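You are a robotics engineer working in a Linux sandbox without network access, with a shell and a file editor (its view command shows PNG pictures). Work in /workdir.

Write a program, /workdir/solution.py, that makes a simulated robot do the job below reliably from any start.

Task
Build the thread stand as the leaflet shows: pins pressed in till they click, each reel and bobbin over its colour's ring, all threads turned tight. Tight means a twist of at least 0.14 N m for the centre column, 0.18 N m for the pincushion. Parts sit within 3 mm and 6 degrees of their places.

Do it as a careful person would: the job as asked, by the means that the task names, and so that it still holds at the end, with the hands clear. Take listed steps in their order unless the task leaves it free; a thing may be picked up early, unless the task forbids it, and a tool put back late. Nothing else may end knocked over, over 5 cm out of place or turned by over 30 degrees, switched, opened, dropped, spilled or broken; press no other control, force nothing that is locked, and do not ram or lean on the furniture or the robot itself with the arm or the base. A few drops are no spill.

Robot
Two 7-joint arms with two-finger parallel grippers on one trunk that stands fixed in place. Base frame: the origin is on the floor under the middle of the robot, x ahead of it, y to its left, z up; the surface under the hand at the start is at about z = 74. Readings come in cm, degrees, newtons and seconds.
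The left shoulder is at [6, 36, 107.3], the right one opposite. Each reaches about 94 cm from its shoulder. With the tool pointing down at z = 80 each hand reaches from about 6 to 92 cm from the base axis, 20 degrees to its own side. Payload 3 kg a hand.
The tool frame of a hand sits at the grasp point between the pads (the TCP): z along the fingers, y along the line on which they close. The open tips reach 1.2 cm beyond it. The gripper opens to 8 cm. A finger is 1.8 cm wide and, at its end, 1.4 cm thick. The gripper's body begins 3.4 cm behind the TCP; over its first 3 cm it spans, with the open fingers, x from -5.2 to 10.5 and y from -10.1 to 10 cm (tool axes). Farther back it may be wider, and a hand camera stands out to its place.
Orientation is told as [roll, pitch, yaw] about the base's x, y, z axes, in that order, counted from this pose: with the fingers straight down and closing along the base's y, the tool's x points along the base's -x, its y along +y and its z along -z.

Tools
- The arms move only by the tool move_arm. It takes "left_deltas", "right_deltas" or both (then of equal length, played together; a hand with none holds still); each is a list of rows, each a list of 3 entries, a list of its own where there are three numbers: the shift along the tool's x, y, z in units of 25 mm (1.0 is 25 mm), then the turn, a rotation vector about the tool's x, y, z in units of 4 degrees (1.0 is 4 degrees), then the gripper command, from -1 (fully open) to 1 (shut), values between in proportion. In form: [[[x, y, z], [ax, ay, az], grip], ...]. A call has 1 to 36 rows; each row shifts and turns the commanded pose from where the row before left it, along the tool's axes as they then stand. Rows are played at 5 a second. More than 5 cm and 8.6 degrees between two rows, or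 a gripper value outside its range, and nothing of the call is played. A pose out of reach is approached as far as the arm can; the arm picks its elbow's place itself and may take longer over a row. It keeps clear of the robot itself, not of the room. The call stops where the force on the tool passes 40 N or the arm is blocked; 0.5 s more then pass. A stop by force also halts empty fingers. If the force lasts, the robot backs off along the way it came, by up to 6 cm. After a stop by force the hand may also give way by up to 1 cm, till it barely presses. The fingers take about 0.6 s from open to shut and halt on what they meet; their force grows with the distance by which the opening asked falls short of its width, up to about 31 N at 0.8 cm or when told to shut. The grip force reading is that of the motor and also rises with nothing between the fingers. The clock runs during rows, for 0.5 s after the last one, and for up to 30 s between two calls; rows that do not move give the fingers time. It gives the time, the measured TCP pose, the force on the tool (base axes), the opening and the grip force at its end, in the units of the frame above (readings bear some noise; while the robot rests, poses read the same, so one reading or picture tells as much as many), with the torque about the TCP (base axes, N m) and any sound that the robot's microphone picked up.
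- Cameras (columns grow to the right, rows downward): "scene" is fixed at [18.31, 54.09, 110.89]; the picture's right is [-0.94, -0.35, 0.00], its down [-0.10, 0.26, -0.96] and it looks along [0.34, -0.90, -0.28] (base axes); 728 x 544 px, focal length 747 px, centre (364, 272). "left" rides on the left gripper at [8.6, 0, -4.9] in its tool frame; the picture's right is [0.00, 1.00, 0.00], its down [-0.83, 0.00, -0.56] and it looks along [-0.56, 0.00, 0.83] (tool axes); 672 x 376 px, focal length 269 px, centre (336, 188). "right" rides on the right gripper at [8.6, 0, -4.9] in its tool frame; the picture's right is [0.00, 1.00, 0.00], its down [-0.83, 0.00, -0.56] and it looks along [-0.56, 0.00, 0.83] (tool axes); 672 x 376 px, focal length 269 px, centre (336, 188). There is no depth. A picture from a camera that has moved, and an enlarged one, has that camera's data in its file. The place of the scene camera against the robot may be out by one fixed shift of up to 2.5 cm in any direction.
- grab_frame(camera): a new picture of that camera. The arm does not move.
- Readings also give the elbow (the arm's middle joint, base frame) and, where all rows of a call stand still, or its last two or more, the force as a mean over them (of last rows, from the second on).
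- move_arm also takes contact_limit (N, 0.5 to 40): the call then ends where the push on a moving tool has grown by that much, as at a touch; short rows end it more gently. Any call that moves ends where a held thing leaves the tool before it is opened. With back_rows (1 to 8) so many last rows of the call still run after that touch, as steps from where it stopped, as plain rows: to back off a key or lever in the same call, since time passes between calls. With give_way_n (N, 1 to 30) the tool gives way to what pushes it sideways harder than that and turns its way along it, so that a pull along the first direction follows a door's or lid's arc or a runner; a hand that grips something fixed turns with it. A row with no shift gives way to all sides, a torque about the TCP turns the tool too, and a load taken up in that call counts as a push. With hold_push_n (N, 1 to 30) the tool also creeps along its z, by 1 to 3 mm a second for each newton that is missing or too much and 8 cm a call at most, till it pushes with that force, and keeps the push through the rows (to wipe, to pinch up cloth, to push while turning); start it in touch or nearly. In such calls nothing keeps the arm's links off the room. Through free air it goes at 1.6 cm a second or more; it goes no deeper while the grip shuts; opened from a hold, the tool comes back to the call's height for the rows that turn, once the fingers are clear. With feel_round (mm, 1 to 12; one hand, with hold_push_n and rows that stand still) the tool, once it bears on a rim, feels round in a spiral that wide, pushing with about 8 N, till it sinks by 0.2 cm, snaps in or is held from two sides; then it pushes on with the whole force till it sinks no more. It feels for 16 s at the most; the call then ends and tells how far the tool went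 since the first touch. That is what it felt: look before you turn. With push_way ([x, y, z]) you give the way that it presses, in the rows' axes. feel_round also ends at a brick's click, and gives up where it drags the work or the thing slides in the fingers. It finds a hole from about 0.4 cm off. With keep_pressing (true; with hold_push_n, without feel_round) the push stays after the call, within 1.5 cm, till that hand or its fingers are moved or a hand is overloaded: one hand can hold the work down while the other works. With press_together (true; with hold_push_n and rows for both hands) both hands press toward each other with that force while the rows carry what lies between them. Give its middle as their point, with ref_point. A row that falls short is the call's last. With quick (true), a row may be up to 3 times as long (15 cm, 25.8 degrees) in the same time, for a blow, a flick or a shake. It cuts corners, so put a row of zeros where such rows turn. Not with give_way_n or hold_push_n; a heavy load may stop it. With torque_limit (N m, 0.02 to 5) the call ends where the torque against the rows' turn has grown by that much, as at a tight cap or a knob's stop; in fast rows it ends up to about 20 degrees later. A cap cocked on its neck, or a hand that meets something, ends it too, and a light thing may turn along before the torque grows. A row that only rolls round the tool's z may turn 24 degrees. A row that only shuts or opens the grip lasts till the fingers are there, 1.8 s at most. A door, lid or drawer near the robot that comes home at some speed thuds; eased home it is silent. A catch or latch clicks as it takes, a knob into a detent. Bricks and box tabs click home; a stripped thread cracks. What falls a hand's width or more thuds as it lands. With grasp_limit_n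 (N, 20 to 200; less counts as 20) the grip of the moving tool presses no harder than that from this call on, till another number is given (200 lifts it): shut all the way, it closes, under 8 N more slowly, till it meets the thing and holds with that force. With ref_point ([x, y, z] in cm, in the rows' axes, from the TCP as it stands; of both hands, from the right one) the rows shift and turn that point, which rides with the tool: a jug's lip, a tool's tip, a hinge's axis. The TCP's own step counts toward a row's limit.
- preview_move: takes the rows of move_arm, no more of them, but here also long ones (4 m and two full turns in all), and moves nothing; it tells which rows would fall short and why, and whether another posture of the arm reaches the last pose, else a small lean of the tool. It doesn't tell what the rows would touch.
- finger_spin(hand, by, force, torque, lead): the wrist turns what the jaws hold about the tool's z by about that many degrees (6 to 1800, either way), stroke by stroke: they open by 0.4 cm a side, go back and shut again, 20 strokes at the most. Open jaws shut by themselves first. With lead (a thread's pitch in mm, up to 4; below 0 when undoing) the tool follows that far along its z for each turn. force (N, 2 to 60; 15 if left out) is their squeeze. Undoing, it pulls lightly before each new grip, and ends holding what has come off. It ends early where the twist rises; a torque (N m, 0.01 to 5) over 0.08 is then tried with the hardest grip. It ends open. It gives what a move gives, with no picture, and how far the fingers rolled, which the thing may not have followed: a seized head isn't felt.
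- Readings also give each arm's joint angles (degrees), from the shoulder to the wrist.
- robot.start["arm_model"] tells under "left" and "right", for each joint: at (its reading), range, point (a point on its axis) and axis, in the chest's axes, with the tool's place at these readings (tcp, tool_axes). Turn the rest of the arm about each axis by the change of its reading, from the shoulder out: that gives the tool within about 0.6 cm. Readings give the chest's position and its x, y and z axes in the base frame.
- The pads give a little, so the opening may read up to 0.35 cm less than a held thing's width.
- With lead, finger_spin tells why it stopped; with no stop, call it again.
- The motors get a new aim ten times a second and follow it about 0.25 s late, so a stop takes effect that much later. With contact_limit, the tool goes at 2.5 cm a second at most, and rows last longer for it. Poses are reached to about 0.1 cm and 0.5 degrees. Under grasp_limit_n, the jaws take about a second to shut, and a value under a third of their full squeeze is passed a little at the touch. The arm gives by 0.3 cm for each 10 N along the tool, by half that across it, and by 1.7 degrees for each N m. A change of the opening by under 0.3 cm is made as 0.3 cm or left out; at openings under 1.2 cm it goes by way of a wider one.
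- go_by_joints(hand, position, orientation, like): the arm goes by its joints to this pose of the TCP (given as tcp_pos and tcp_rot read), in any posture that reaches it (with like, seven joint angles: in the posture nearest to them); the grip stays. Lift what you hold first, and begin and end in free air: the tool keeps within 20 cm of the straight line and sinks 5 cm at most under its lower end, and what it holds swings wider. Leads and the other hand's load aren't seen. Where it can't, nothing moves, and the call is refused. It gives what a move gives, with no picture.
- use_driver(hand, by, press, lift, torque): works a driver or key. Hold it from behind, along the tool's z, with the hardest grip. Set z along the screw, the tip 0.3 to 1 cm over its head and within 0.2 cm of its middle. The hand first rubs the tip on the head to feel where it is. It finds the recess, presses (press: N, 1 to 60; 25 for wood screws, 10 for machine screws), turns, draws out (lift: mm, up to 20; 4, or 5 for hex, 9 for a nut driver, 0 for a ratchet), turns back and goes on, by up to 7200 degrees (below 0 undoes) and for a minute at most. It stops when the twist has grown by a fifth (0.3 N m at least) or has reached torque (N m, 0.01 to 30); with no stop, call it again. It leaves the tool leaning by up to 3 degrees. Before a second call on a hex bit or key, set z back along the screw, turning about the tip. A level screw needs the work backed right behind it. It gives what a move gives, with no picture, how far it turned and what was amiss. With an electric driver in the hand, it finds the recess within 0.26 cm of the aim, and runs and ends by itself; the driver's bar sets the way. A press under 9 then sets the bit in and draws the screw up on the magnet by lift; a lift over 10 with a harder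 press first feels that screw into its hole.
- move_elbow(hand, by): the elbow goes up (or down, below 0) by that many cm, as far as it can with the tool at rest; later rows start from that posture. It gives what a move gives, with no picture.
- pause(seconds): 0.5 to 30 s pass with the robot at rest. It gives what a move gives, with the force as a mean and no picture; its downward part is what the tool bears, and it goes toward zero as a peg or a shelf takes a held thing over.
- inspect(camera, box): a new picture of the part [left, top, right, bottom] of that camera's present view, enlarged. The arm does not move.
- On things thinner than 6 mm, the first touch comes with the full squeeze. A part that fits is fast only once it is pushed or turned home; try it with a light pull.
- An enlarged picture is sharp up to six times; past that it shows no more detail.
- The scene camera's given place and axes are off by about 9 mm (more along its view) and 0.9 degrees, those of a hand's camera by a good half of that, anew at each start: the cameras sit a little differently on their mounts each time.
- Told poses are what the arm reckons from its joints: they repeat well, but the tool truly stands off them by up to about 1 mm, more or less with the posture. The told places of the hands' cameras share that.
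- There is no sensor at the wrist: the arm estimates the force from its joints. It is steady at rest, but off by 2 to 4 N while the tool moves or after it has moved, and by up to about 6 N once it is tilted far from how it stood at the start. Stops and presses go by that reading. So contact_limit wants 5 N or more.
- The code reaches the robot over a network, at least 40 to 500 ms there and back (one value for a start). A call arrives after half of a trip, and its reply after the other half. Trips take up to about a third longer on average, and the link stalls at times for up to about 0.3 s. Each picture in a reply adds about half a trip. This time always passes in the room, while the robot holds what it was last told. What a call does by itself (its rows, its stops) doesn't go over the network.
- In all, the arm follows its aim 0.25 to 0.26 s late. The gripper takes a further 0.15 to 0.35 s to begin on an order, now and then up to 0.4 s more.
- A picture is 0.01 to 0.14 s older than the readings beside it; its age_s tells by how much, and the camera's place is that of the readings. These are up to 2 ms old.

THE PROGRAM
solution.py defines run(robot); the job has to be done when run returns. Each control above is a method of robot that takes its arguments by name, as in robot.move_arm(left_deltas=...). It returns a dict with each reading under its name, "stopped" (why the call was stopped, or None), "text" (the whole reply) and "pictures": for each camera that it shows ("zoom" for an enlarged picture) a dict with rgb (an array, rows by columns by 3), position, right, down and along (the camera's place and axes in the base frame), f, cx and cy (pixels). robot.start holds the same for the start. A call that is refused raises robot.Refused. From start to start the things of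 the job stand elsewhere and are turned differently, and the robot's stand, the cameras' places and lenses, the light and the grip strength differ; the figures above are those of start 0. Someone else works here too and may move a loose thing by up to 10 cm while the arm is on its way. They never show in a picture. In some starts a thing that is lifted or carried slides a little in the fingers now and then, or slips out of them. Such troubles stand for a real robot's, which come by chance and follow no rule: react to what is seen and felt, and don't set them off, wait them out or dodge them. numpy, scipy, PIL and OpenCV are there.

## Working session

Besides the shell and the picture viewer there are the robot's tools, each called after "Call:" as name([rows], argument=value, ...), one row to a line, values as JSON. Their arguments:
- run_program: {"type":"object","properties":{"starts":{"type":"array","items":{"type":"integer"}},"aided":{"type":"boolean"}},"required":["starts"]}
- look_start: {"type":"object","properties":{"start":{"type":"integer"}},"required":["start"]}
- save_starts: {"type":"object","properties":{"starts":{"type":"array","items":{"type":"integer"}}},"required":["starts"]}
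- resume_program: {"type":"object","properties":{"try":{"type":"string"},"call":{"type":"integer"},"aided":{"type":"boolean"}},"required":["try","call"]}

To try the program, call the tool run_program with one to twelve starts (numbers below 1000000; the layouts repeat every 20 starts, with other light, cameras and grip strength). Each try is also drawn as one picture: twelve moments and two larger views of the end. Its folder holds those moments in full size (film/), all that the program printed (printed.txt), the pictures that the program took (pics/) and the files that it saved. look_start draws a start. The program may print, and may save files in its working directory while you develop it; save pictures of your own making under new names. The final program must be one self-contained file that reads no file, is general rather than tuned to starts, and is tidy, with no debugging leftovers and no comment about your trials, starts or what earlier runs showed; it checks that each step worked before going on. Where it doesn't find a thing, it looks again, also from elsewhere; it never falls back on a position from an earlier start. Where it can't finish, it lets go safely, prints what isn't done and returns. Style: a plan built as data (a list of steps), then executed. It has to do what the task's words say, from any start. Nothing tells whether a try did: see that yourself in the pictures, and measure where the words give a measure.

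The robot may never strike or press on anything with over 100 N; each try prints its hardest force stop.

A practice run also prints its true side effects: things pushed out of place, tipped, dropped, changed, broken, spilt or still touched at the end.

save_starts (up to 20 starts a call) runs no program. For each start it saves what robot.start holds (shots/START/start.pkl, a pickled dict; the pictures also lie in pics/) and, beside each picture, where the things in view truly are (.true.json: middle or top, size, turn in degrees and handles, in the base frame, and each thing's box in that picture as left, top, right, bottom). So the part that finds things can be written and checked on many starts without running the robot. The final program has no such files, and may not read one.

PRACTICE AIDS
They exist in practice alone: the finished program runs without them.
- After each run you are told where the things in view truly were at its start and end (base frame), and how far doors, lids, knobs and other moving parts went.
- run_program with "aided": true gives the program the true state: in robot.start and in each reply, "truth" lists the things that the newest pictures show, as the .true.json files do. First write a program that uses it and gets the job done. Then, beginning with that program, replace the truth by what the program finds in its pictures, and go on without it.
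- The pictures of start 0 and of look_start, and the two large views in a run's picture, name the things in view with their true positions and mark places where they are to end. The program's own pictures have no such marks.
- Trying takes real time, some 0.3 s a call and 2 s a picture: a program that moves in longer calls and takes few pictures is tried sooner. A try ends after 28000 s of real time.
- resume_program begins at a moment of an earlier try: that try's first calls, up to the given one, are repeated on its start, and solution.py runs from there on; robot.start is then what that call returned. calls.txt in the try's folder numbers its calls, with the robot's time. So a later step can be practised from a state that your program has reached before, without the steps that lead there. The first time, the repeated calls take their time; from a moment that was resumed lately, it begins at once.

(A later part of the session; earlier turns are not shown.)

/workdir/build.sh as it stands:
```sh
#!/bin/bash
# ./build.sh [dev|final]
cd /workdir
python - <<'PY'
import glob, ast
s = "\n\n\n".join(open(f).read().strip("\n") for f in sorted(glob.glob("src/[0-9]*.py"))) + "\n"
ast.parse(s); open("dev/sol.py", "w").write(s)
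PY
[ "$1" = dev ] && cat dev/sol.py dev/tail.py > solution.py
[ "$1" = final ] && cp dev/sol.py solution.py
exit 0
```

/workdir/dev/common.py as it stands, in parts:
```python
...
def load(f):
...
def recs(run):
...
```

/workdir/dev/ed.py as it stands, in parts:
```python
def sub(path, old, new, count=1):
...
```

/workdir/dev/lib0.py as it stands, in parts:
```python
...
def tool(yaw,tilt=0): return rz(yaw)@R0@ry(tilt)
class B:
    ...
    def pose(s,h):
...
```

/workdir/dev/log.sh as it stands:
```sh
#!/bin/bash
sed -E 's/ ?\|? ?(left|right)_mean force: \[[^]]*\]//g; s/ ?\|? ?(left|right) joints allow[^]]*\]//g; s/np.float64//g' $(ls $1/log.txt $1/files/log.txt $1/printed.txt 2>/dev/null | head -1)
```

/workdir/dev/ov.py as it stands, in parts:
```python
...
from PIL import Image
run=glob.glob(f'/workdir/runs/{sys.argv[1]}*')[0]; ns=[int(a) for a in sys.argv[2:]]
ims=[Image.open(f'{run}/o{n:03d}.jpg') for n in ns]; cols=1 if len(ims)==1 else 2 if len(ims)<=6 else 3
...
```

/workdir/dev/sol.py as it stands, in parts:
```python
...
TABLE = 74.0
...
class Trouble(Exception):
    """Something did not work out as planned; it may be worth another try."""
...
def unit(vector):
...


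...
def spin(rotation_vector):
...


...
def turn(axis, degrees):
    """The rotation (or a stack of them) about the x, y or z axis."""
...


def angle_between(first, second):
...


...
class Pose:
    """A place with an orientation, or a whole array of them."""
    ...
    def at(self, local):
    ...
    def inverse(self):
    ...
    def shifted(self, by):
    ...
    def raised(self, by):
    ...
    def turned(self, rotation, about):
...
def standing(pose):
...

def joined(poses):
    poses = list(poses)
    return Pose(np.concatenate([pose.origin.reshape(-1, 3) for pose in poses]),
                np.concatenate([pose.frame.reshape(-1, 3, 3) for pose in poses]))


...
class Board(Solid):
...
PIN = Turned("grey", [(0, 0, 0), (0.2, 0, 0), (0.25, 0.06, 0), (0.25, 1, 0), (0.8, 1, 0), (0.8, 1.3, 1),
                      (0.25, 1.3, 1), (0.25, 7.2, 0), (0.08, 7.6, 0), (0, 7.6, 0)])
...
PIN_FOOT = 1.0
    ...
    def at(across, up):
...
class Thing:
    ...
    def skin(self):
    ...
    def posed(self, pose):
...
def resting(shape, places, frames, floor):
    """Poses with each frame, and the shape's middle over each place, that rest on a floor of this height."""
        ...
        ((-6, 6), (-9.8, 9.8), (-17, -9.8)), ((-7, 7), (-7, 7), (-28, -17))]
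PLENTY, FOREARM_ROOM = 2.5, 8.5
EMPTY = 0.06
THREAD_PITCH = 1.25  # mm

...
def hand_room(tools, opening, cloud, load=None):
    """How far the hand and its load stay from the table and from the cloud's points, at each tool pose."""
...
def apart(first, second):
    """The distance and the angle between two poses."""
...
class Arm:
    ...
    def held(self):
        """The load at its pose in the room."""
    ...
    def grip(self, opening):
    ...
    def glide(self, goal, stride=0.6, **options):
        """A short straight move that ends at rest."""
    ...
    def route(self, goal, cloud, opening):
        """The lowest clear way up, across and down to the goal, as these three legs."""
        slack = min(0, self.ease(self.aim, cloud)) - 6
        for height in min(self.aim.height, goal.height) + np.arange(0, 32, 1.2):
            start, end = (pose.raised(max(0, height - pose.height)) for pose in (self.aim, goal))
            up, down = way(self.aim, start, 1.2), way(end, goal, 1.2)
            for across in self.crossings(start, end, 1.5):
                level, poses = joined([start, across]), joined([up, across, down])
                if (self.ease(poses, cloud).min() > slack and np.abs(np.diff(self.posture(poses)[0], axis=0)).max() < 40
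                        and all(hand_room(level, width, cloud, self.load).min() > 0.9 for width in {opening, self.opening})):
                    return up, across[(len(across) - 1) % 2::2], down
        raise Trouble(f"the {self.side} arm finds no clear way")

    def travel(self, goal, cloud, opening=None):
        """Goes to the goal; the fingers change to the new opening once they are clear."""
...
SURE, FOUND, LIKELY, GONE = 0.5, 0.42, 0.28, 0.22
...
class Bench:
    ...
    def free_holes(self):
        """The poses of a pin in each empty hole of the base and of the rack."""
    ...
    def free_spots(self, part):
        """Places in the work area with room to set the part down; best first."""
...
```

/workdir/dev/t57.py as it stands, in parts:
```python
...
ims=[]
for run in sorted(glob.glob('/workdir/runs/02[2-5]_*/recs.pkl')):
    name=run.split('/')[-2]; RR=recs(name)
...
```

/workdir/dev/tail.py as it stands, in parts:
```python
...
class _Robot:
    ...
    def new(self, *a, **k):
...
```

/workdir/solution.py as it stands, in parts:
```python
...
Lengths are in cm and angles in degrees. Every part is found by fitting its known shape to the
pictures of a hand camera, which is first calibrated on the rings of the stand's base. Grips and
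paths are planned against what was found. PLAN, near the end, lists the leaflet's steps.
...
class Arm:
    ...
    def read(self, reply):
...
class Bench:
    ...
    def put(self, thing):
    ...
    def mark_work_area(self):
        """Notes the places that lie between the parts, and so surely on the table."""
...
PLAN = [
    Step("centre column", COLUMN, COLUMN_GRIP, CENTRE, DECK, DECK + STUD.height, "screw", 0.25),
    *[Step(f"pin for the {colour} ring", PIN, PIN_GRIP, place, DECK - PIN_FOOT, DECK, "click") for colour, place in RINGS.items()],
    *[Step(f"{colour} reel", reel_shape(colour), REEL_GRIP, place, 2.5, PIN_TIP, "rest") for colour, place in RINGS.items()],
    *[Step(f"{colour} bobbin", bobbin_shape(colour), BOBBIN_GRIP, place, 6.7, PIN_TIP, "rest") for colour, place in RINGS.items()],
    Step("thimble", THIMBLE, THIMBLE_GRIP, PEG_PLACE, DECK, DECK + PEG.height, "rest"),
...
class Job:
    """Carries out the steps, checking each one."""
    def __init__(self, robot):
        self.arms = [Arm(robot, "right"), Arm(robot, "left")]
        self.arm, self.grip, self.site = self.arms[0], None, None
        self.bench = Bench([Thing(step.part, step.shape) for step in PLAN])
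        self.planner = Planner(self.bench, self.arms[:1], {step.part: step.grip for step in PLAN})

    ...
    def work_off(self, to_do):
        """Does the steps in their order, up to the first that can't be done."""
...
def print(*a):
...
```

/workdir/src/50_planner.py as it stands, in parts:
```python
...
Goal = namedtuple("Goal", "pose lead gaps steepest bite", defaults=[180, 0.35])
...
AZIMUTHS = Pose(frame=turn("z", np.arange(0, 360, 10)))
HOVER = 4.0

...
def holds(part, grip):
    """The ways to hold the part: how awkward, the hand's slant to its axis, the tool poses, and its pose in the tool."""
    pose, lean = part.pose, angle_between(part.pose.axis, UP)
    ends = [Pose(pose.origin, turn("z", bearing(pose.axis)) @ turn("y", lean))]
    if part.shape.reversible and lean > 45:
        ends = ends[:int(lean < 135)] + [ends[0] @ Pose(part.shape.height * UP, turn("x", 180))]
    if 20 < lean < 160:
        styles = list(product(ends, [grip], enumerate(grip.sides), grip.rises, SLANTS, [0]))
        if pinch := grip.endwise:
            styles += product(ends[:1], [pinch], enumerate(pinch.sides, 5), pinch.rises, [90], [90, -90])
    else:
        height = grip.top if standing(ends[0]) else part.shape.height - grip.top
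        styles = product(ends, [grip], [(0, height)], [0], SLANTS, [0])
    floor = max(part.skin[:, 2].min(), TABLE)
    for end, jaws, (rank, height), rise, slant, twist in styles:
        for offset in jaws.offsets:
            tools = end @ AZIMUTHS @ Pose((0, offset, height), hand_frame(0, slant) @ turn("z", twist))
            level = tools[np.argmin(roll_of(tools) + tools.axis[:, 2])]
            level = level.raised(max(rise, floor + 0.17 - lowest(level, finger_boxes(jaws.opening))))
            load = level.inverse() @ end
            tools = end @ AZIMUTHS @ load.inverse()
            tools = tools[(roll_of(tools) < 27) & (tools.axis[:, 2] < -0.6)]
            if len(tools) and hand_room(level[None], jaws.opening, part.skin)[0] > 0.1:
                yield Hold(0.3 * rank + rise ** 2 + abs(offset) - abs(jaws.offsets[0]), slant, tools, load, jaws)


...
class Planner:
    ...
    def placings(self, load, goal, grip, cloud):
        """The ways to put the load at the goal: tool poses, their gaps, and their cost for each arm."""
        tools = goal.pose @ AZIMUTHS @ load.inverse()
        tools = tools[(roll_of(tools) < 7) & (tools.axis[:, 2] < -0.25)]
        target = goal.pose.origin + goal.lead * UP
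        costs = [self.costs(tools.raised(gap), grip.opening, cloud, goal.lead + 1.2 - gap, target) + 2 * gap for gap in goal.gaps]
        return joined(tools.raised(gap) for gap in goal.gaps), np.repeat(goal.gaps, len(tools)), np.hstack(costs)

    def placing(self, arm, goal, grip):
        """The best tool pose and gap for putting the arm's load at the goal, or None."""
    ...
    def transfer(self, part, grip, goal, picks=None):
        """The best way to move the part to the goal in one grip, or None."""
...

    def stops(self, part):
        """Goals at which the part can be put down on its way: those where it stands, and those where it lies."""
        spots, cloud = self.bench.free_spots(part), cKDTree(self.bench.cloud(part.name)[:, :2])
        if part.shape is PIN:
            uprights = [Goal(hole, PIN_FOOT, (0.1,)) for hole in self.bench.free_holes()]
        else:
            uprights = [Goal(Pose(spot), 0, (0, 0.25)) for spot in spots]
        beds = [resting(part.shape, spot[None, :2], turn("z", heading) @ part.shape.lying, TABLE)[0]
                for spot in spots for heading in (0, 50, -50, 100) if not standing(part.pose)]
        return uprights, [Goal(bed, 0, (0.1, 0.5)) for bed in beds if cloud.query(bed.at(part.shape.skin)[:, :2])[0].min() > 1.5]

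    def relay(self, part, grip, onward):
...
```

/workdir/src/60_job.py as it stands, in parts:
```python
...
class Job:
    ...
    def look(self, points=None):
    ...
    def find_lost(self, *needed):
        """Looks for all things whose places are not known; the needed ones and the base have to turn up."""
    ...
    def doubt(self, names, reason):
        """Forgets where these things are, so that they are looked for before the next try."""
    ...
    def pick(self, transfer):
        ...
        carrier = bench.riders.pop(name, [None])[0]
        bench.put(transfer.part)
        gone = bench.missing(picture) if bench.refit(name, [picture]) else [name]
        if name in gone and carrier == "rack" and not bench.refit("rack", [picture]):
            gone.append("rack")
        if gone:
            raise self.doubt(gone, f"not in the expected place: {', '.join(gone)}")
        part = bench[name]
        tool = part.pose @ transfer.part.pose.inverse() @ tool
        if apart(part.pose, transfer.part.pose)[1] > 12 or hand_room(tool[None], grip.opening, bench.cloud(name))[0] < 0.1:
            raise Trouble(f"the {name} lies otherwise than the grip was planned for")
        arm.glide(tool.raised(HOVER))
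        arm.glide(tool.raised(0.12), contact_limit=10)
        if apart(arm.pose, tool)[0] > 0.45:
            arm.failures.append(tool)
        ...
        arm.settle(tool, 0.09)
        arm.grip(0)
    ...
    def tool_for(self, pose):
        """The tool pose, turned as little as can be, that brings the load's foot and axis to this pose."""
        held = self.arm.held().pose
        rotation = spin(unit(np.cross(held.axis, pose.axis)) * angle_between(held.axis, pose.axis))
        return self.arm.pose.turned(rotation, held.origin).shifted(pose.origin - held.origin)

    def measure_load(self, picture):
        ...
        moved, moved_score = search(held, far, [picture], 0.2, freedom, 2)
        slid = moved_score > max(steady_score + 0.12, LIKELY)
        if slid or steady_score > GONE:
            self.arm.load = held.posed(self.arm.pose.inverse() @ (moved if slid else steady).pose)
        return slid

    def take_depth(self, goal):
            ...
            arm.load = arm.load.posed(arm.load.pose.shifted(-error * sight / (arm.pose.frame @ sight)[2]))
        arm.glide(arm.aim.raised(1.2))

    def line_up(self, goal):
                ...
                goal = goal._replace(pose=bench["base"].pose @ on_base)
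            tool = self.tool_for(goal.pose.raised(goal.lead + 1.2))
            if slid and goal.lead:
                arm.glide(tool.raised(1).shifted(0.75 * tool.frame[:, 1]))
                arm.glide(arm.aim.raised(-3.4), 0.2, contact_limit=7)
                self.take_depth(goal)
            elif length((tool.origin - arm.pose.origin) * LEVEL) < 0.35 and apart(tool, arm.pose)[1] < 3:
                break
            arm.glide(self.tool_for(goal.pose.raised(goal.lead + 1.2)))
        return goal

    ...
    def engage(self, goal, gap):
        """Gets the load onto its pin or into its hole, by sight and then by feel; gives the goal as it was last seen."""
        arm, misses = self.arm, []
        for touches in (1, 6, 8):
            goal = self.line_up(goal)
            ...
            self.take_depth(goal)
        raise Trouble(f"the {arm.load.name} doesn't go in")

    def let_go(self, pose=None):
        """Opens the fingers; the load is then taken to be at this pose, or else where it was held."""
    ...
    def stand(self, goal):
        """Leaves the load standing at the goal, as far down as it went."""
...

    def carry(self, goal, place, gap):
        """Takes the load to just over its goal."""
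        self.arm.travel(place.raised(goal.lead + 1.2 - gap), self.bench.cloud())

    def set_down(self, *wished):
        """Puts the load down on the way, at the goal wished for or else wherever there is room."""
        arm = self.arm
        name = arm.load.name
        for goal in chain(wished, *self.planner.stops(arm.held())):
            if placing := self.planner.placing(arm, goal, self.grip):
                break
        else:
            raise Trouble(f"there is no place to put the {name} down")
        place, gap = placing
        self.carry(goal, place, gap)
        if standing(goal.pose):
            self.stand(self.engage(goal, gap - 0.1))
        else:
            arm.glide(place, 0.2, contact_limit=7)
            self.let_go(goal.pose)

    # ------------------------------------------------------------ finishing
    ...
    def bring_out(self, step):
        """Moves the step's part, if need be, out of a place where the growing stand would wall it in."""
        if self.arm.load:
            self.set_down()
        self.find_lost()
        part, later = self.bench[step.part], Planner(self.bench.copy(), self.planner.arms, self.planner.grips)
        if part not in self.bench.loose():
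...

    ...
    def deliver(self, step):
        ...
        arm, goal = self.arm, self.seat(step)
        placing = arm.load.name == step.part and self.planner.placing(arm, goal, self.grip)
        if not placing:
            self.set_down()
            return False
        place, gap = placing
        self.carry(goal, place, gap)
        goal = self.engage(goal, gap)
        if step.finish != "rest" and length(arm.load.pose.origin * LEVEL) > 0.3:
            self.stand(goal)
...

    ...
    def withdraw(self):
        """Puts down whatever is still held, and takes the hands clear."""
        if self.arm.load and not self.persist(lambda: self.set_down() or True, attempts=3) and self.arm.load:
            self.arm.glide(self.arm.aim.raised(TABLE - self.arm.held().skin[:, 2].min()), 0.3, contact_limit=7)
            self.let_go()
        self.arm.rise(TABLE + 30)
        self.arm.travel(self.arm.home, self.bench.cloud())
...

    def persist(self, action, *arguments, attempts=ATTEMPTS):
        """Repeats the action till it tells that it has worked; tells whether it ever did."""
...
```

```bash
cd /workdir; cp -r src old/src_ctx8; cd dev; cat ed.py; cat > e1.py <<'E'
from ed import sub
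sub('S','''def joined(poses):''','''def following(pose, old, new):
    """The pose, moved along with the foot and the axis of a round part from its old pose to the new one."""
    rotation = spin(unit(np.cross(old.axis, new.axis)) * angle_between(old.axis, new.axis))
    return pose.turned(rotation, old.origin).shifted(new.origin - old.origin)


def joined(poses):''')
# clearance under a load
sub('A','''PLENTY, FOREARM_ROOM = 2.5, 8.5
''','''PLENTY, FOREARM_ROOM = 2.5, 8.5
SAG = 1.3  # Room that is left under a load, in case it slides down in the fingers.
''')
sub('A','''                level, poses = joined([start, across]), joined([up, across, down])
''','''                level, poses = joined([start, across]), joined([up, across, down])
                level = joined([level, level.raised(-SAG)]) if self.load else level
''')
sub('P','HOVER = 4.0','HOVER, LIFT = 4.0, 2.3  # How high over a grip, and over the mouth of a goal, the hand stops to look.')
sub('P','goal.lead + 1.2 - gap','goal.lead + LIFT - gap')
sub('P','''    floor = max(part.skin[:, 2].min(), TABLE)
''','''    floor = max(part.skin[:, 2].min(), TABLE) + (0.17 if part.shape is PIN else 0.3)
''')
sub('P','floor + 0.17 - lowest','floor - lowest')
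sub('P','''    def stops(self, part):
        """Goals at which the part can be put down on its way: those where it stands, and those where it lies."""
        spots, cloud = self.bench.free_spots(part), cKDTree(self.bench.cloud(part.name)[:, :2])
        if part.shape is PIN:
            uprights = [Goal(hole, PIN_FOOT, (0.1,)) for hole in self.bench.free_holes()]
        else:
            uprights = [Goal(Pose(spot), 0, (0, 0.25)) for spot in spots]
        beds = [resting(part.shape, spot[None, :2], turn("z", heading) @ part.shape.lying, TABLE)[0]
                for spot in spots for heading in (0, 50, -50, 100) if not standing(part.pose)]
        return uprights, [Goal(bed, 0, (0.1, 0.5)) for bed in beds if cloud.query(bed.at(part.shape.skin)[:, :2])[0].min() > 1.5]
''','''    def table_goals(self, part):
        """Goals on the free table: those where the part stands, and those where it lies."""
        spots, cloud = self.bench.free_spots(part), cKDTree(self.bench.cloud(part.name)[:, :2])
        beds = [resting(part.shape, spot[None, :2], turn("z", heading) @ part.shape.lying, TABLE)[0]
                for spot in spots for heading in (0, 50, -50, 100)]
        return ([Goal(Pose(spot), 0, (0, 0.25)) for spot in spots],
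                [Goal(bed, 0, (0.1, 0.5)) for bed in beds if cloud.query(bed.at(part.shape.skin)[:, :2])[0].min() > 1.5])

    def stops(self, part):
        """Goals at which the part can wait on its way, standing and lying; a pin stands only in a hole."""
        uprights, beds = self.table_goals(part)
        if part.shape is PIN:
            uprights = [Goal(hole, PIN_FOOT, (0.1,)) for hole in self.bench.free_holes()]
        return uprights, [] if standing(part.pose) else beds
''')
sub('J','''        tool = part.pose @ transfer.part.pose.inverse() @ tool
        if apart(part.pose, transfer.part.pose)[1] > 12 or hand_room(tool[None], grip.opening, bench.cloud(name))[0] < 0.1:
            raise''','''        tool = following(tool, transfer.part.pose, part.pose)
        if apart(tool, transfer.pick)[1] > 12 or hand_room(tool[None], grip.opening, bench.cloud(name))[0] < 0.1:
            arm.failures.append(transfer.pick)
            raise''')
sub('J','''        held = self.arm.held().pose
        rotation = spin(unit(np.cross(held.axis, pose.axis)) * angle_between(held.axis, pose.axis))
        return self.arm.pose.turned(rotation, held.origin).shifted(pose.origin - held.origin)
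''','''        return following(self.arm.pose, self.arm.held().pose, pose)
''')
sub('J','''        slid = moved_score > max(steady_score + 0.12, LIKELY)
        if slid or steady_score > GONE:
            self.arm.load = held.posed(self.arm.pose.inverse() @ (moved if slid else steady).pose)
        return slid
''','''        slid = moved_score > max(steady_score + 0.12, FOUND)
        if not slid and steady_score < LIKELY:
            raise self.shed(f"the {held.name} sits askew in the fingers")
        self.arm.load = held.posed(self.arm.pose.inverse() @ (moved if slid else steady).pose)
        return slid
''')
sub('J','arm.glide(arm.aim.raised(1.2))','arm.glide(arm.aim.raised(LIFT))')
sub('J','''            tool = self.tool_for(goal.pose.raised(goal.lead + 1.2))
            if slid and goal.lead:
                arm.glide(tool.raised(1).shifted(0.75 * tool.frame[:, 1]))
                arm.glide(arm.aim.raised(-3.4), 0.2, contact_limit=7)
''','''            tool = self.tool_for(goal.pose.raised(goal.lead + LIFT))
            if slid and goal.lead:
                arm.glide(tool.shifted(0.75 * tool.frame[:, 1]))
                arm.glide(arm.aim.raised(-LIFT - 1.2), 0.2, contact_limit=7)
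''')
sub('J','arm.glide(self.tool_for(goal.pose.raised(goal.lead + 1.2)))','arm.glide(self.tool_for(goal.pose.raised(goal.lead + LIFT)), contact_limit=10)')
sub('J','for touches in (1, 6, 8):','for touches in (1, 6, 8, 10):')
sub('J','''raise Trouble(f"the {arm.load.name} doesn't go in")''','''raise self.shed(f"the {arm.load.name} doesn't go in")''')
sub('J','''    def carry(self, goal, place, gap):
        """Takes the load to just over its goal."""
        self.arm.travel(place.raised(goal.lead + 1.2 - gap), self.bench.cloud())

    def set_down(self, *wished):
        """Puts the load down on the way, at the goal wished for or else wherever there is room."""
        arm = self.arm
        name = arm.load.name
        for goal in chain(wished, *self.planner.stops(arm.held())):
            if placing := self.planner.placing(arm, goal, self.grip):
                break
        else:
            raise Trouble(f"there is no place to put the {name} down")
        place, gap = placing
        self.carry(goal, place, gap)
        if standing(goal.pose):
            self.stand(self.engage(goal, gap - 0.1))
        else:
            arm.glide(place, 0.2, contact_limit=7)
            self.let_go(goal.pose)
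''','''    def carry(self, goals):
        """Takes the load to just over the first of the goals that it can reach; gives that goal and the gap."""
        for goal in goals:
            if placing := self.planner.placing(self.arm, goal, self.grip):
                place, gap = placing
                self.arm.travel(place.raised(goal.lead + LIFT - gap), self.bench.cloud())
                return goal, gap
        raise Trouble(f"there is no place to put the {self.arm.load.name} down")

    def set_down(self, *wished):
        """Puts any load down on the way, at the goal wished for or else wherever there is room."""
        if self.arm.load:
            goal, gap = self.carry(chain(wished, *self.planner.stops(self.arm.held())))
            if standing(goal.pose):
                self.stand(self.engage(goal, gap - 0.1))
            else:
                self.arm.glide(self.arm.aim.raised(gap - LIFT), 0.2, contact_limit=7)
                self.let_go(goal.pose)
        return True

    def touch_down(self):
        """Lowers the load straight down till it bears on something, and lets go of it there."""
        self.arm.glide(self.arm.aim.raised(TABLE - 1 - self.arm.held().skin[:, 2].min()), 0.2, contact_limit=7)
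        self.let_go()

    def shed(self, reason):
        """Leaves a load that is badly held on the free table, to be looked for and gripped anew."""
        name, (uprights, beds) = self.arm.load.name, self.planner.table_goals(self.arm.held())
        self.carry(beds + uprights)
        self.touch_down()
        return self.doubt([name], reason)
''')
sub('J','''        if self.arm.load:
            self.set_down()
        self.find_lost()
        part, later''','''        self.set_down()
        self.find_lost()
        part, later''')
sub('J','''        placing = arm.load.name == step.part and self.planner.placing(arm, goal, self.grip)
        if not placing:
            self.set_down()
            return False
        place, gap = placing
        self.carry(goal, place, gap)
        goal = self.engage(goal, gap)
''','''        if arm.load.name != step.part or not self.planner.placing(arm, goal, self.grip):
            self.set_down()
            return False
        goal, gap = self.carry([goal])
        goal = self.engage(goal, gap)
''')
sub('J','''        if self.arm.load and not self.persist(lambda: self.set_down() or True, attempts=3) and self.arm.load:
            self.arm.glide(self.arm.aim.raised(TABLE - self.arm.held().skin[:, 2].min()), 0.3, contact_limit=7)
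            self.let_go()
''','''        if not self.persist(self.set_down, attempts=3) and self.arm.load:
            self.touch_down()
''')
E
python e1.py; cd ..; ./build.sh; grep -n "1\.2\b" src/50_planner.py src/60_job.py | cut -c1-150; ls shots | tr '\n' ' '
```

```text
def sub(path, old, new, count=1):
    path='/workdir/src/'+{'S':'10_shapes','V':'20_vision','A':'30_arm','B':'40_bench','P':'50_planner','J':'60_job'}[path]+'.py' if len(path)==1 else path
    s=open(path).read(); assert s.count(old)==count,(path,old,s.count(old)); open(path,'w').write(s.replace(old,new))
src/50_planner.py:92:        costs = 1.5 / (0.2 + np.maximum(room, 0)) + 8 / (5 + np.clip(ease, 0, 45)) + 1.2 * blind + roll_of(tools) / 12
src/60_job.py:11:BOBBIN_GRIP = Grip(1.5, (1.2, 0.6), (0, 0.6), (0,), 3.3, (1.6, 2.4), Grip(None, (0.6,), (0.4, 1.1), (0,), 2.3, (0.7, 1.4)))
src/60_job.py:12:THIMBLE_GRIP = Grip(2.4, (1.9, 1.2), (0, 0.6), (0,), 2.9, (1.0, 2.0), Grip(None, (1.1,), (0.5,), (0,), 3.3, (1.7, 2.5)))
src/60_job.py:24:    Step("pincushion", CUSHION, CUSHION_GRIP, CENTRE, 11.2, COLUMN_TIP, "screw", 0.3),
src/60_job.py:272:                arm.glide(arm.aim.raised(-LIFT - 1.2), 0.2, contact_limit=7)
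0 1 10 11 12 13 14 15 16 17 18 19 2 3 4 5 6 7 8 9 
```

Call:
save_starts(starts=[79])

```text
shots/79: start.pkl, pics/000_scene.true.json, pics/000_right.true.json, pics/000_left.true.json
```

```bash
cd /workdir/dev; cat > e2.py <<'E'
from ed import sub
sub('J','''        if not slid and steady_score < LIKELY:
            raise self.shed(f"the {held.name} sits askew in the fingers")
        self.arm.load = held.posed(self.arm.pose.inverse() @ (moved if slid else steady).pose)
        return slid
''','''        if slid or steady_score > GONE:
            self.arm.load = held.posed(self.arm.pose.inverse() @ (moved if slid else steady).pose)
        elif held.name not in self.regripped:
            self.regripped.add(held.name)
            raise self.shed(f"the {held.name} sits askew in the fingers")
        return slid
''')
sub('J','''        self.arm, self.grip, self.site = self.arms[0], None, None
''','''        self.arm, self.grip, self.site, self.regripped = self.arms[0], None, None, set()
''')
E
python e2.py; cat > mkresume.py <<'E'
# mkresume.py RUN REC_N [extra python]: solution.py that goes on from the state noted at that picture (resume at the call before it)
import sys,pickle,base64,glob,subprocess,numpy as np
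run=glob.glob(f'/workdir/runs/{sys.argv[1]}*')[0]; N=int(sys.argv[2]); start=run.split('start')[-1]
R=pickle.load(open(run+'/recs.pkl','rb')); r=[x for x in R if x['n']==N][0]
S=pickle.load(open(f'/workdir/shots/{start}/start.pkl','rb'))
S={k:v for k,v in S.items() if k not in('truth',)}; S['pictures']={k:{a:b for a,b in v.items() if a!='rgb'} for k,v in S['pictures'].items()}
cams={x['side']:(x['mount'],x['balance']) for x in R if x['n']<=N}
first=[x for x in R if x['things']['pincushion'] is not None][0]
def plain(o):
    if isinstance(o,np.ndarray): return o.tolist()
    if isinstance(o,dict): return {k:plain(v) for k,v in o.items()}
    if isinstance(o,(list,tuple,set)): return [plain(v) for v in o]
    if isinstance(o,np.generic): return o.item()
    return o
D=plain(dict(start=S,cams=cams,things=r['things'],riders=r['riders'],fixed=r['fixed'],load=r['load'],side=r['side'],first=first['things']))
subprocess.run(['/workdir/build.sh','dev'])
open('/workdir/solution.py','a').write(f'''
_D={D!r}
def _run(robot):
    now=robot.start; robot.start=_D['start']; job=Job(robot); b=job.bench
    for a in job.arms:
        a.read(now); a.aim=a.pose; a.opening=a.width; a.mount,a.balance=map(np.array,_D['cams'][a.side])
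    job.arm=[a for a in job.arms if a.side==_D['side']][0]; job.planner.arms=job.arms
    for n,p in _D['first'].items(): b.put(b[n].posed(p and Pose(*p)))
    b.mark_work_area(); b.riders={{}}
    for n,p in _D['things'].items(): b.put(b[n].posed(p and Pose(*p)))
    b.riders={{n:(c,Pose(*p)) for n,(c,p) in _D['riders'].items()}}; b.fixed=set(_D['fixed']); job.site=b['rack'].pose
    if _D['load']:
        job.arm.load=b[_D['load'][0]].posed(Pose(*_D['load'][1])); job.arm.opening=0; job.grip=job.planner.grips[_D['load'][0]]
    to_do=[s for s in PLAN if b.riders.get(s.part,[0])[0]!='base']
    {sys.argv[3] if len(sys.argv)>3 else 'pass'}
    job.work_off(to_do); job.persist(job.withdraw, attempts=2)
    print("Not done: " + ", ".join(step.part for step in to_do) if to_do else "The thread stand is built.")
''')
E
python mkresume.py 031_start79 132 "to_do=to_do[:1]"; tail -c 1500 ../solution.py; sed -n 128,135p ../runs/031_start79/calls.txt | cut -c1-150
```

```text
76425142729, -15.264528453241494, 74.00000174782517], [[1.0, 0.0, 0.0], [0.0, 1.0, 0.0], [0.0, 0.0, 1.0]]], 'thimble': [[57.68619331254913, -32.358130644034404, 74.00000066217393], [[1.0, 0.0, 0.0], [0.0, 1.0, 0.0], [0.0, 0.0, 1.0]]], 'button dish': [[51.55628713677539, -44.34082625757926, 74.00000128220248], [[1.0, 0.0, 0.0], [0.0, 1.0, 0.0], [0.0, 0.0, 1.0]]], 'pincushion': [[35.18258263263008, -32.622924093888884, 74.00000003851558], [[1.0, 0.0, 0.0], [0.0, 1.0, 0.0], [0.0, 0.0, 1.0]]]}}
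def _run(robot):
    now=robot.start; robot.start=_D['start']; job=Job(robot); b=job.bench
    for a in job.arms:
        a.read(now); a.aim=a.pose; a.opening=a.width; a.mount,a.balance=map(np.array,_D['cams'][a.side])
    job.arm=[a for a in job.arms if a.side==_D['side']][0]; job.planner.arms=job.arms
    for n,p in _D['first'].items(): b.put(b[n].posed(p and Pose(*p)))
    b.mark_work_area(); b.riders={}
    for n,p in _D['things'].items(): b.put(b[n].posed(p and Pose(*p)))
    b.riders={n:(c,Pose(*p)) for n,(c,p) in _D['riders'].items()}; b.fixed=set(_D['fixed']); job.site=b['rack'].pose
    if _D['load']:
        job.arm.load=b[_D['load'][0]].posed(Pose(*_D['load'][1])); job.arm.opening=0; job.grip=job.planner.grips[_D['load'][0]]
    to_do=[s for s in PLAN if b.riders.get(s.part,[0])[0]!='base']
    to_do=to_do[:1]
    job.work_off(to_do); job.persist(job.withdraw, attempts=2)
    print("Not done: " + ", ".join(step.part for step in to_do) if to_do else "The thread stand is built.")
128 489.2 s move_arm
129 491.0 s move_arm
130 492.8 s move_arm
131 497.3 s move_arm
132 497.6 s inspect
133 500.1 s move_arm
134 501.6 s move_arm
135 503.4 s move_arm
```

Call:
resume_program(try="runs/031_start79", call=131, aided=true)

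```text
start 79: the program ran to its end; ended at 906 s after 157 calls; force stops 0; side effects: none; picture: runs/033_start79/film.png
truly, at the start (base frame, cm): stand base middle [46.0, -21.5, 75.8], turned -90.0 degrees; red reel middle [35.6, -40.2, 76.1], turned -103.0 degrees; red bobbin middle [31.8, -15.3, 74.6], turned -158.0 degrees; yellow reel middle [38.0, -6.3, 76.1], turned -68.0 degrees; yellow bobbin middle [32.3, -21.9, 74.6], turned -143.0 degrees; blue reel middle [44.0, -1.1, 76.1], turned 119.0 degrees; blue bobbin middle [32.8, -45.4, 74.6], turned 31.0 degrees; green reel middle [57.8, 2.7, 76.1], turned 129.0 degrees; green bobbin middle [40.3, -34.2, 74.6], turned -5.0 degrees; thimble middle [57.7, -32.4, 75.1], turned -148.0 degrees; button dish middle [51.6, -44.3, 74.9], turned -142.0 degrees; reel pin middle [49.5, 8.5, 78.4], turned 90.0 degrees; reel pin middle [49.5, 3.5, 78.4], turned 90.0 degrees; reel pin middle [49.5, -1.5, 78.4], turned 90.0 degrees; reel pin middle [49.5, -6.5, 78.4], turned 90.0 degrees; centre column middle [61.7, -13.3, 75.6], turned 48.0 degrees
truly, at the end (base frame, cm): stand base middle [46.0, -21.5, 75.8], turned -90.0 degrees; red reel middle [35.6, -40.2, 76.1], turned -103.0 degrees; red bobbin middle [31.8, -15.3, 74.6], turned -158.0 degrees; yellow reel middle [38.0, -6.3, 76.1], turned -68.0 degrees; yellow bobbin middle [32.3, -21.9, 74.6], turned -143.0 degrees; blue reel middle [44.0, -1.1, 76.1], turned 119.0 degrees; blue bobbin middle [32.8, -45.4, 74.6], turned 31.0 degrees; green reel middle [57.8, 2.7, 76.1], turned 129.0 degrees; green bobbin middle [40.3, -34.2, 74.6], turned -5.0 degrees; thimble middle [57.7, -32.4, 75.1], turned -148.0 degrees; button dish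 middle [51.6, -44.3, 74.9], turned -142.0 degrees; reel pin middle [42.4, -15.3, 79.0], turned -57.0 degrees; reel pin middle [49.6, -15.3, 79.0], turned 89.0 degrees; reel pin middle [49.6, -27.7, 79.0], turned 91.0 degrees; reel pin middle [42.4, -27.7, 79.0], turned 88.0 degrees; centre column middle [46.0, -21.5, 81.3], turned -96.0 degrees
17 !! the pin for the red ring sits askew in the fingers
98 !! not in the expected place: pin for the red ring
130 !! the pin for the red ring slipped out of the fingers
The thread stand is built.
157 === END calls 157 wall 547
```

```bash
cd /workdir; dev/log.sh runs/033_start79 | sed -E 's/ J\[[^]]*\]//; s/ t[0-9]+ / /' | awk '!/move_a/ || /stopped/ || /hold_push/ || NR<30' | grep -v "look_at/looks" | cut -c1-170 | head -150
```

```text
=== pin for the red ring call 0 wall 234
    1 r move_a9  [42.39 -15.32 85.07] [0.1 0.8 80.2] F[-1 -1 0] w0.40 
    2 picture line_up/engage
   measure_load SLID [-0.58 0.07 5.65] ax[0.01 -0.00 -1.00] [0.42 1.00 0.65] 
   track_stand True [45.97 -21.51 74.02] -89.9 [0.40 0.29] [0.40 0.37] [0.61 0.64] 
    3 r move_a5  [41.60 -15.66 84.16] [0.1 0.8 80.2] F[-1 -1 0] w0.40 
    4 r move_a20 {'contact_limit': 7} [41.65 -15.73 84.08] [0.1 0.8 80.2] F[-1 -1 -0] w0.40 stopped in row 3 (right hand): touch
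    5 r move_a6  [41.59 -15.71 86.40] [0.1 0.8 80.2] F[-1 -1 -1] w0.40 
    6 r move_a6 {'contact_limit': 10} [42.31 -15.86 84.18] [-0.1 0.4 80.1] F[1 -1 0] w0.40 
    7 picture line_up/engage
   measure_load [-0.63 0.13 5.65] ax[0.01 -0.00 -1.00] [0.30 1.00 0.66] 
   track_stand True [46.00 -21.50 74.02] -90.0 [0.41 0.30] [0.36 0.31] [0.65 0.62] [0.43 0.44] 
    8 r move_a7  [42.39 -16.02 82.76] [0.2 0.5 80.2] F[-4 -9 14] w0.47 
    9 r move_a5  [42.36 -15.96 82.38] [0.3 0.6 80.3] F[-6 -9 15] w0.47 
   10 r move_a5  [42.51 -15.75 82.22] [0.0 0.3 80.2] F[-4 -6 12] w0.47 
   11 r move_a5  [42.45 -15.85 82.11] [-0.1 0.2 80.2] F[-1 -2 7] w0.47 
   12 r move_a9 {'contact_limit': 7} [42.49 -15.86 82.03] [-0.1 0.4 80.2] F[1 -0 -0] w0.43 stopped in row 3 (right hand): touch
   lower False above 1.15 lead 1.00 gap 0.00 foot [0.05 -0.07] load [-0.63 0.13 5.65] 
   13 r move_a6  [42.48 -15.85 84.33] [-0.1 0.4 80.1] F[-0 -0 -1] w0.43 
   14 picture line_up/engage
   15 r move_a28  [60.86 -18.89 82.18] [-0.1 0.9 139.8] F[0 -0 0] w0.43 
   16 r move_a19 {'contact_limit': 7} [60.95 -18.93 79.93] [0.0 0.9 139.8] F[-0 -1 1] w0.43 stopped in row 15 (right hand): touch
   17 r move_a3  [60.91 -18.92 80.01] [0.0 0.9 139.8] F[0 -1 0] w1.76 
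!! the pin for the red ring sits askew in the fingers
=== pin for the red ring call 17 wall 269
   18 r move_a10  [60.89 -18.92 95.83] [0.0 0.9 139.8] F[-0 -1 -1] w1.76 
   19 r move_a3  [60.90 -18.92 95.83] [0.0 0.9 139.8] F[-0 -1 -1] w0.00 
   20 r move_a28  [60.28 -18.44 91.52] [-0.1 20.0 -16.7] F[0 -1 -0] w0.00 
   seek pin for the red ring True [58.39 -16.71 74.89] ax[0.77 -0.63 -0.10] [0.47 0.96 3.00] (12s)
   refit pin for the red ring True [58.40 -16.77 74.89] ax[0.77 -0.63 -0.10] [0.59 0.92 2.00] 
   next_move pin for the red ring right cost 6.7 yaw -40 tilt 5 roll 0 RELAY [60.82 -16.20 74.89] ax[-0.17 0.98 -0.10] (16s)
   31 picture pick/new
   refit pin for the red ring True [58.43 -16.77 74.89] ax[0.76 -0.64 -0.10] [0.57 0.98 1.00] 
   pick pin for the red ring held [2.88 -0.00 0.89] ax[-1.00 -0.00 -0.01] (11s)
=== pin for the red ring call 38 wall 337
   next_move pin for the red ring right cost 5.3 yaw 100 tilt 40 roll 0 RELAY [49.48 3.50 74.60] ax[0.00 0.00 1.00] (5s)
   40 picture pick/new
   refit pin for the red ring True [60.77 -16.08 74.89] ax[-0.19 0.98 -0.10] [0.67 0.92 1.00] 
   pick pin for the red ring held [4.75 0.00 5.09] ax[-0.82 -0.00 -0.57] (9s)
   46 picture line_up/engage
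   measure_load [5.07 0.01 4.63] ax[-0.82 -0.00 -0.57] [0.55 1.00 0.77] 
   48 picture line_up/engage
   measure_load [5.26 0.01 4.37] ax[-0.82 -0.00 -0.57] [0.58 1.00 0.77] 
   50 picture line_up/engage
   measure_load [5.24 0.01 4.39] ax[-0.82 -0.00 -0.57] [0.58 1.00 0.77] 
   54 r move_a10 {'contact_limit': 7} [49.81 3.01 82.63] [-0.2 -55.2 120.7] F[2 -2 0] w0.43 stopped in row 4 (right hand): touch
   lower False above 1.22 lead 1.00 gap 0.00 foot [0.02 -0.04] load [5.24 0.01 4.39] 
   56 picture line_up/engage
   measure_load [6.66 0.01 2.82] ax[-0.82 -0.00 -0.57] [0.15 1.00 1.00] 
   58 picture line_up/engage
   measure_load [6.42 0.08 3.16] ax[-0.82 -0.00 -0.57] [0.29 1.00 1.00] 
   60 picture line_up/engage
   measure_load [6.30 0.02 3.33] ax[-0.82 -0.00 -0.57] [0.23 1.00 1.00] 
   63 r move_a10 {'contact_limit': 7} [49.04 4.28 82.62] [-0.5 -54.7 120.9] F[1 -2 -1] w0.43 stopped in row 6 (right hand): touch
   lower False above 0.95 lead 1.00 gap 0.00 foot [-0.03 -0.03] load [6.30 0.02 3.33] 
   68 r move_a10 {'contact_limit': 7} [48.99 4.37 82.61] [-0.2 -55.2 120.7] F[1 -3 -1] w0.43 stopped in row 6 (right hand): touch
   lower False above 0.94 lead 1.00 gap 0.00 foot [0.14 -0.01] load [6.30 0.02 3.33] 
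   72 r move_a10 {'contact_limit': 7} [48.98 4.30 82.75] [-0.2 -55.2 120.7] F[1 -2 0] w0.43 stopped in row 5 (right hand): touch
   lower False above 1.08 lead 1.00 gap 0.00 foot [0.08 0.03] load [6.30 0.02 3.33] 
   77 r move_a9 {'contact_limit': 7} [49.07 4.23 82.76] [-0.3 -54.8 120.9] F[1 -2 -0] w0.43 stopped in row 5 (right hand): touch
   lower False above 1.09 lead 1.00 gap 0.00 foot [-0.07 -0.02] load [6.30 0.02 3.33] 
   82 r move_a9 {'contact_limit': 7} [49.11 4.11 82.76] [-0.4 -54.7 120.9] F[1 -0 -1] w0.43 stopped in row 4 (right hand): touch
   lower False above 1.09 lead 1.00 gap 0.00 foot [-0.21 -0.00] load [6.30 0.02 3.33] 
   86 r move_a9 {'contact_limit': 7} [49.01 4.24 82.75] [0.0 -55.3 120.6] F[2 -2 -0] w0.43 stopped in row 5 (right hand): touch
   lower False above 1.07 lead 1.00 gap 0.00 foot [0.03 0.05] load [6.30 0.02 3.33] 
   88 picture line_up/engage
   measure_load [6.98 0.02 2.57] ax[-0.82 -0.00 -0.57] [0.15 1.00 1.00] 
   90 picture line_up/engage
   measure_load [6.98 0.02 2.57] ax[-0.82 -0.00 -0.57] [0.15 1.00 1.00] 
   lower True above -0.07 lead 1.00 gap 0.00 foot [-0.04 0.03] load [6.98 0.02 2.57] 
=== pin for the red ring call 96 wall 426
   next_move pin for the red ring right cost 2.0 yaw 80 tilt 0 roll 0 direct 
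   98 picture pick/new
   refit pin for the red ring False [49.48 3.50 74.60] ax[0.00 -0.00 1.00] [0.05 1.00 1.00] 
!! not in the expected place: pin for the red ring
=== pin for the red ring call 98 wall 429
   seek pin for the red ring True [46.80 6.36 74.89] ax[-1.00 0.02 -0.10] [0.44 1.00 2.84] (12s)
   refit pin for the red ring True [46.80 6.44 74.89] ax[-1.00 -0.02 -0.10] [0.59 0.85 2.00] 
   next_move pin for the red ring right cost 5.6 yaw -179 tilt 40 roll 0 RELAY [49.48 -1.50 74.60] ax[0.00 0.00 1.00] (6s)
  112 picture pick/new
   refit pin for the red ring True [46.82 6.42 74.89] ax[-1.00 -0.00 -0.10] [0.67 0.95 1.00] 
   pick pin for the red ring held [4.73 -0.00 5.02] ax[-0.82 0.00 -0.57] (10s)
  118 picture line_up/engage
   measure_load [4.76 0.00 4.98] ax[-0.82 0.00 -0.57] [0.66 1.00 0.75] 
   lower True above 0.06 lead 1.00 gap 0.00 foot [0.03 -0.00] load [4.76 0.00 4.98] 
=== pin for the red ring call 123 wall 492
   next_move pin for the red ring right cost 2.0 yaw 80 tilt 0 roll 0 direct 
  125 picture pick/new
   refit pin for the red ring True [49.46 -1.51 74.60] ax[0.00 -0.00 1.00] [0.75 1.00 1.00] 
   pick pin for the red ring held [0.03 -0.00 6.58] ax[0.00 -0.00 -1.00] (7s)
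  130 r move_a16  [49.47 -1.48 86.02] [0.0 0.0 80.0] F[1 1 -2] w0.00 stopped in row 5 (right hand): the held thing left the tool
!! the pin for the red ring slipped out of the fingers
=== pin for the red ring call 131 wall 502
   seek pin for the red ring True [49.54 -1.48 74.71] ax[-0.00 -0.00 1.00] [0.66 1.00 3.00] 
   refit pin for the red ring True [49.54 -1.45 74.71] ax[-0.00 -0.00 1.00] [0.79 1.00 2.00] 
   next_move pin for the red ring right cost 3.1 yaw 161 tilt 0 roll 0 direct 
  145 picture pick/new
   refit pin for the red ring True [49.55 -1.48 74.71] ax[-0.00 -0.00 1.00] [0.72 1.00 1.00] 
   pick pin for the red ring held [-0.00 -0.00 6.65] ax[0.00 -0.00 -1.00] (8s)
  151 picture line_up/engage
   measure_load [0.03 0.01 6.65] ax[0.00 -0.00 -1.00] [0.64 1.00 0.82] 
   track_stand True [46.02 -21.48 74.02] -89.9 [0.45 0.40] 
  153 r move_a10 {'contact_limit': 7} [42.40 -15.26 82.44] [0.0 0.0 159.8] F[-0 -1 0] w0.47 stopped in row 8 (right hand): touch
   lower True above 0.57 lead 1.00 gap 0.00 foot [-0.02 -0.01] load [0.03 0.01 6.65] 
  154 r move_a8 {'hold_push_n': 20} [42.52 -15.23 81.92] [0.0 0.0 159.8] F[-4 -3 18] w0.47 heard: snap
The thread stand is built.
=== END calls 157 wall 547
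```

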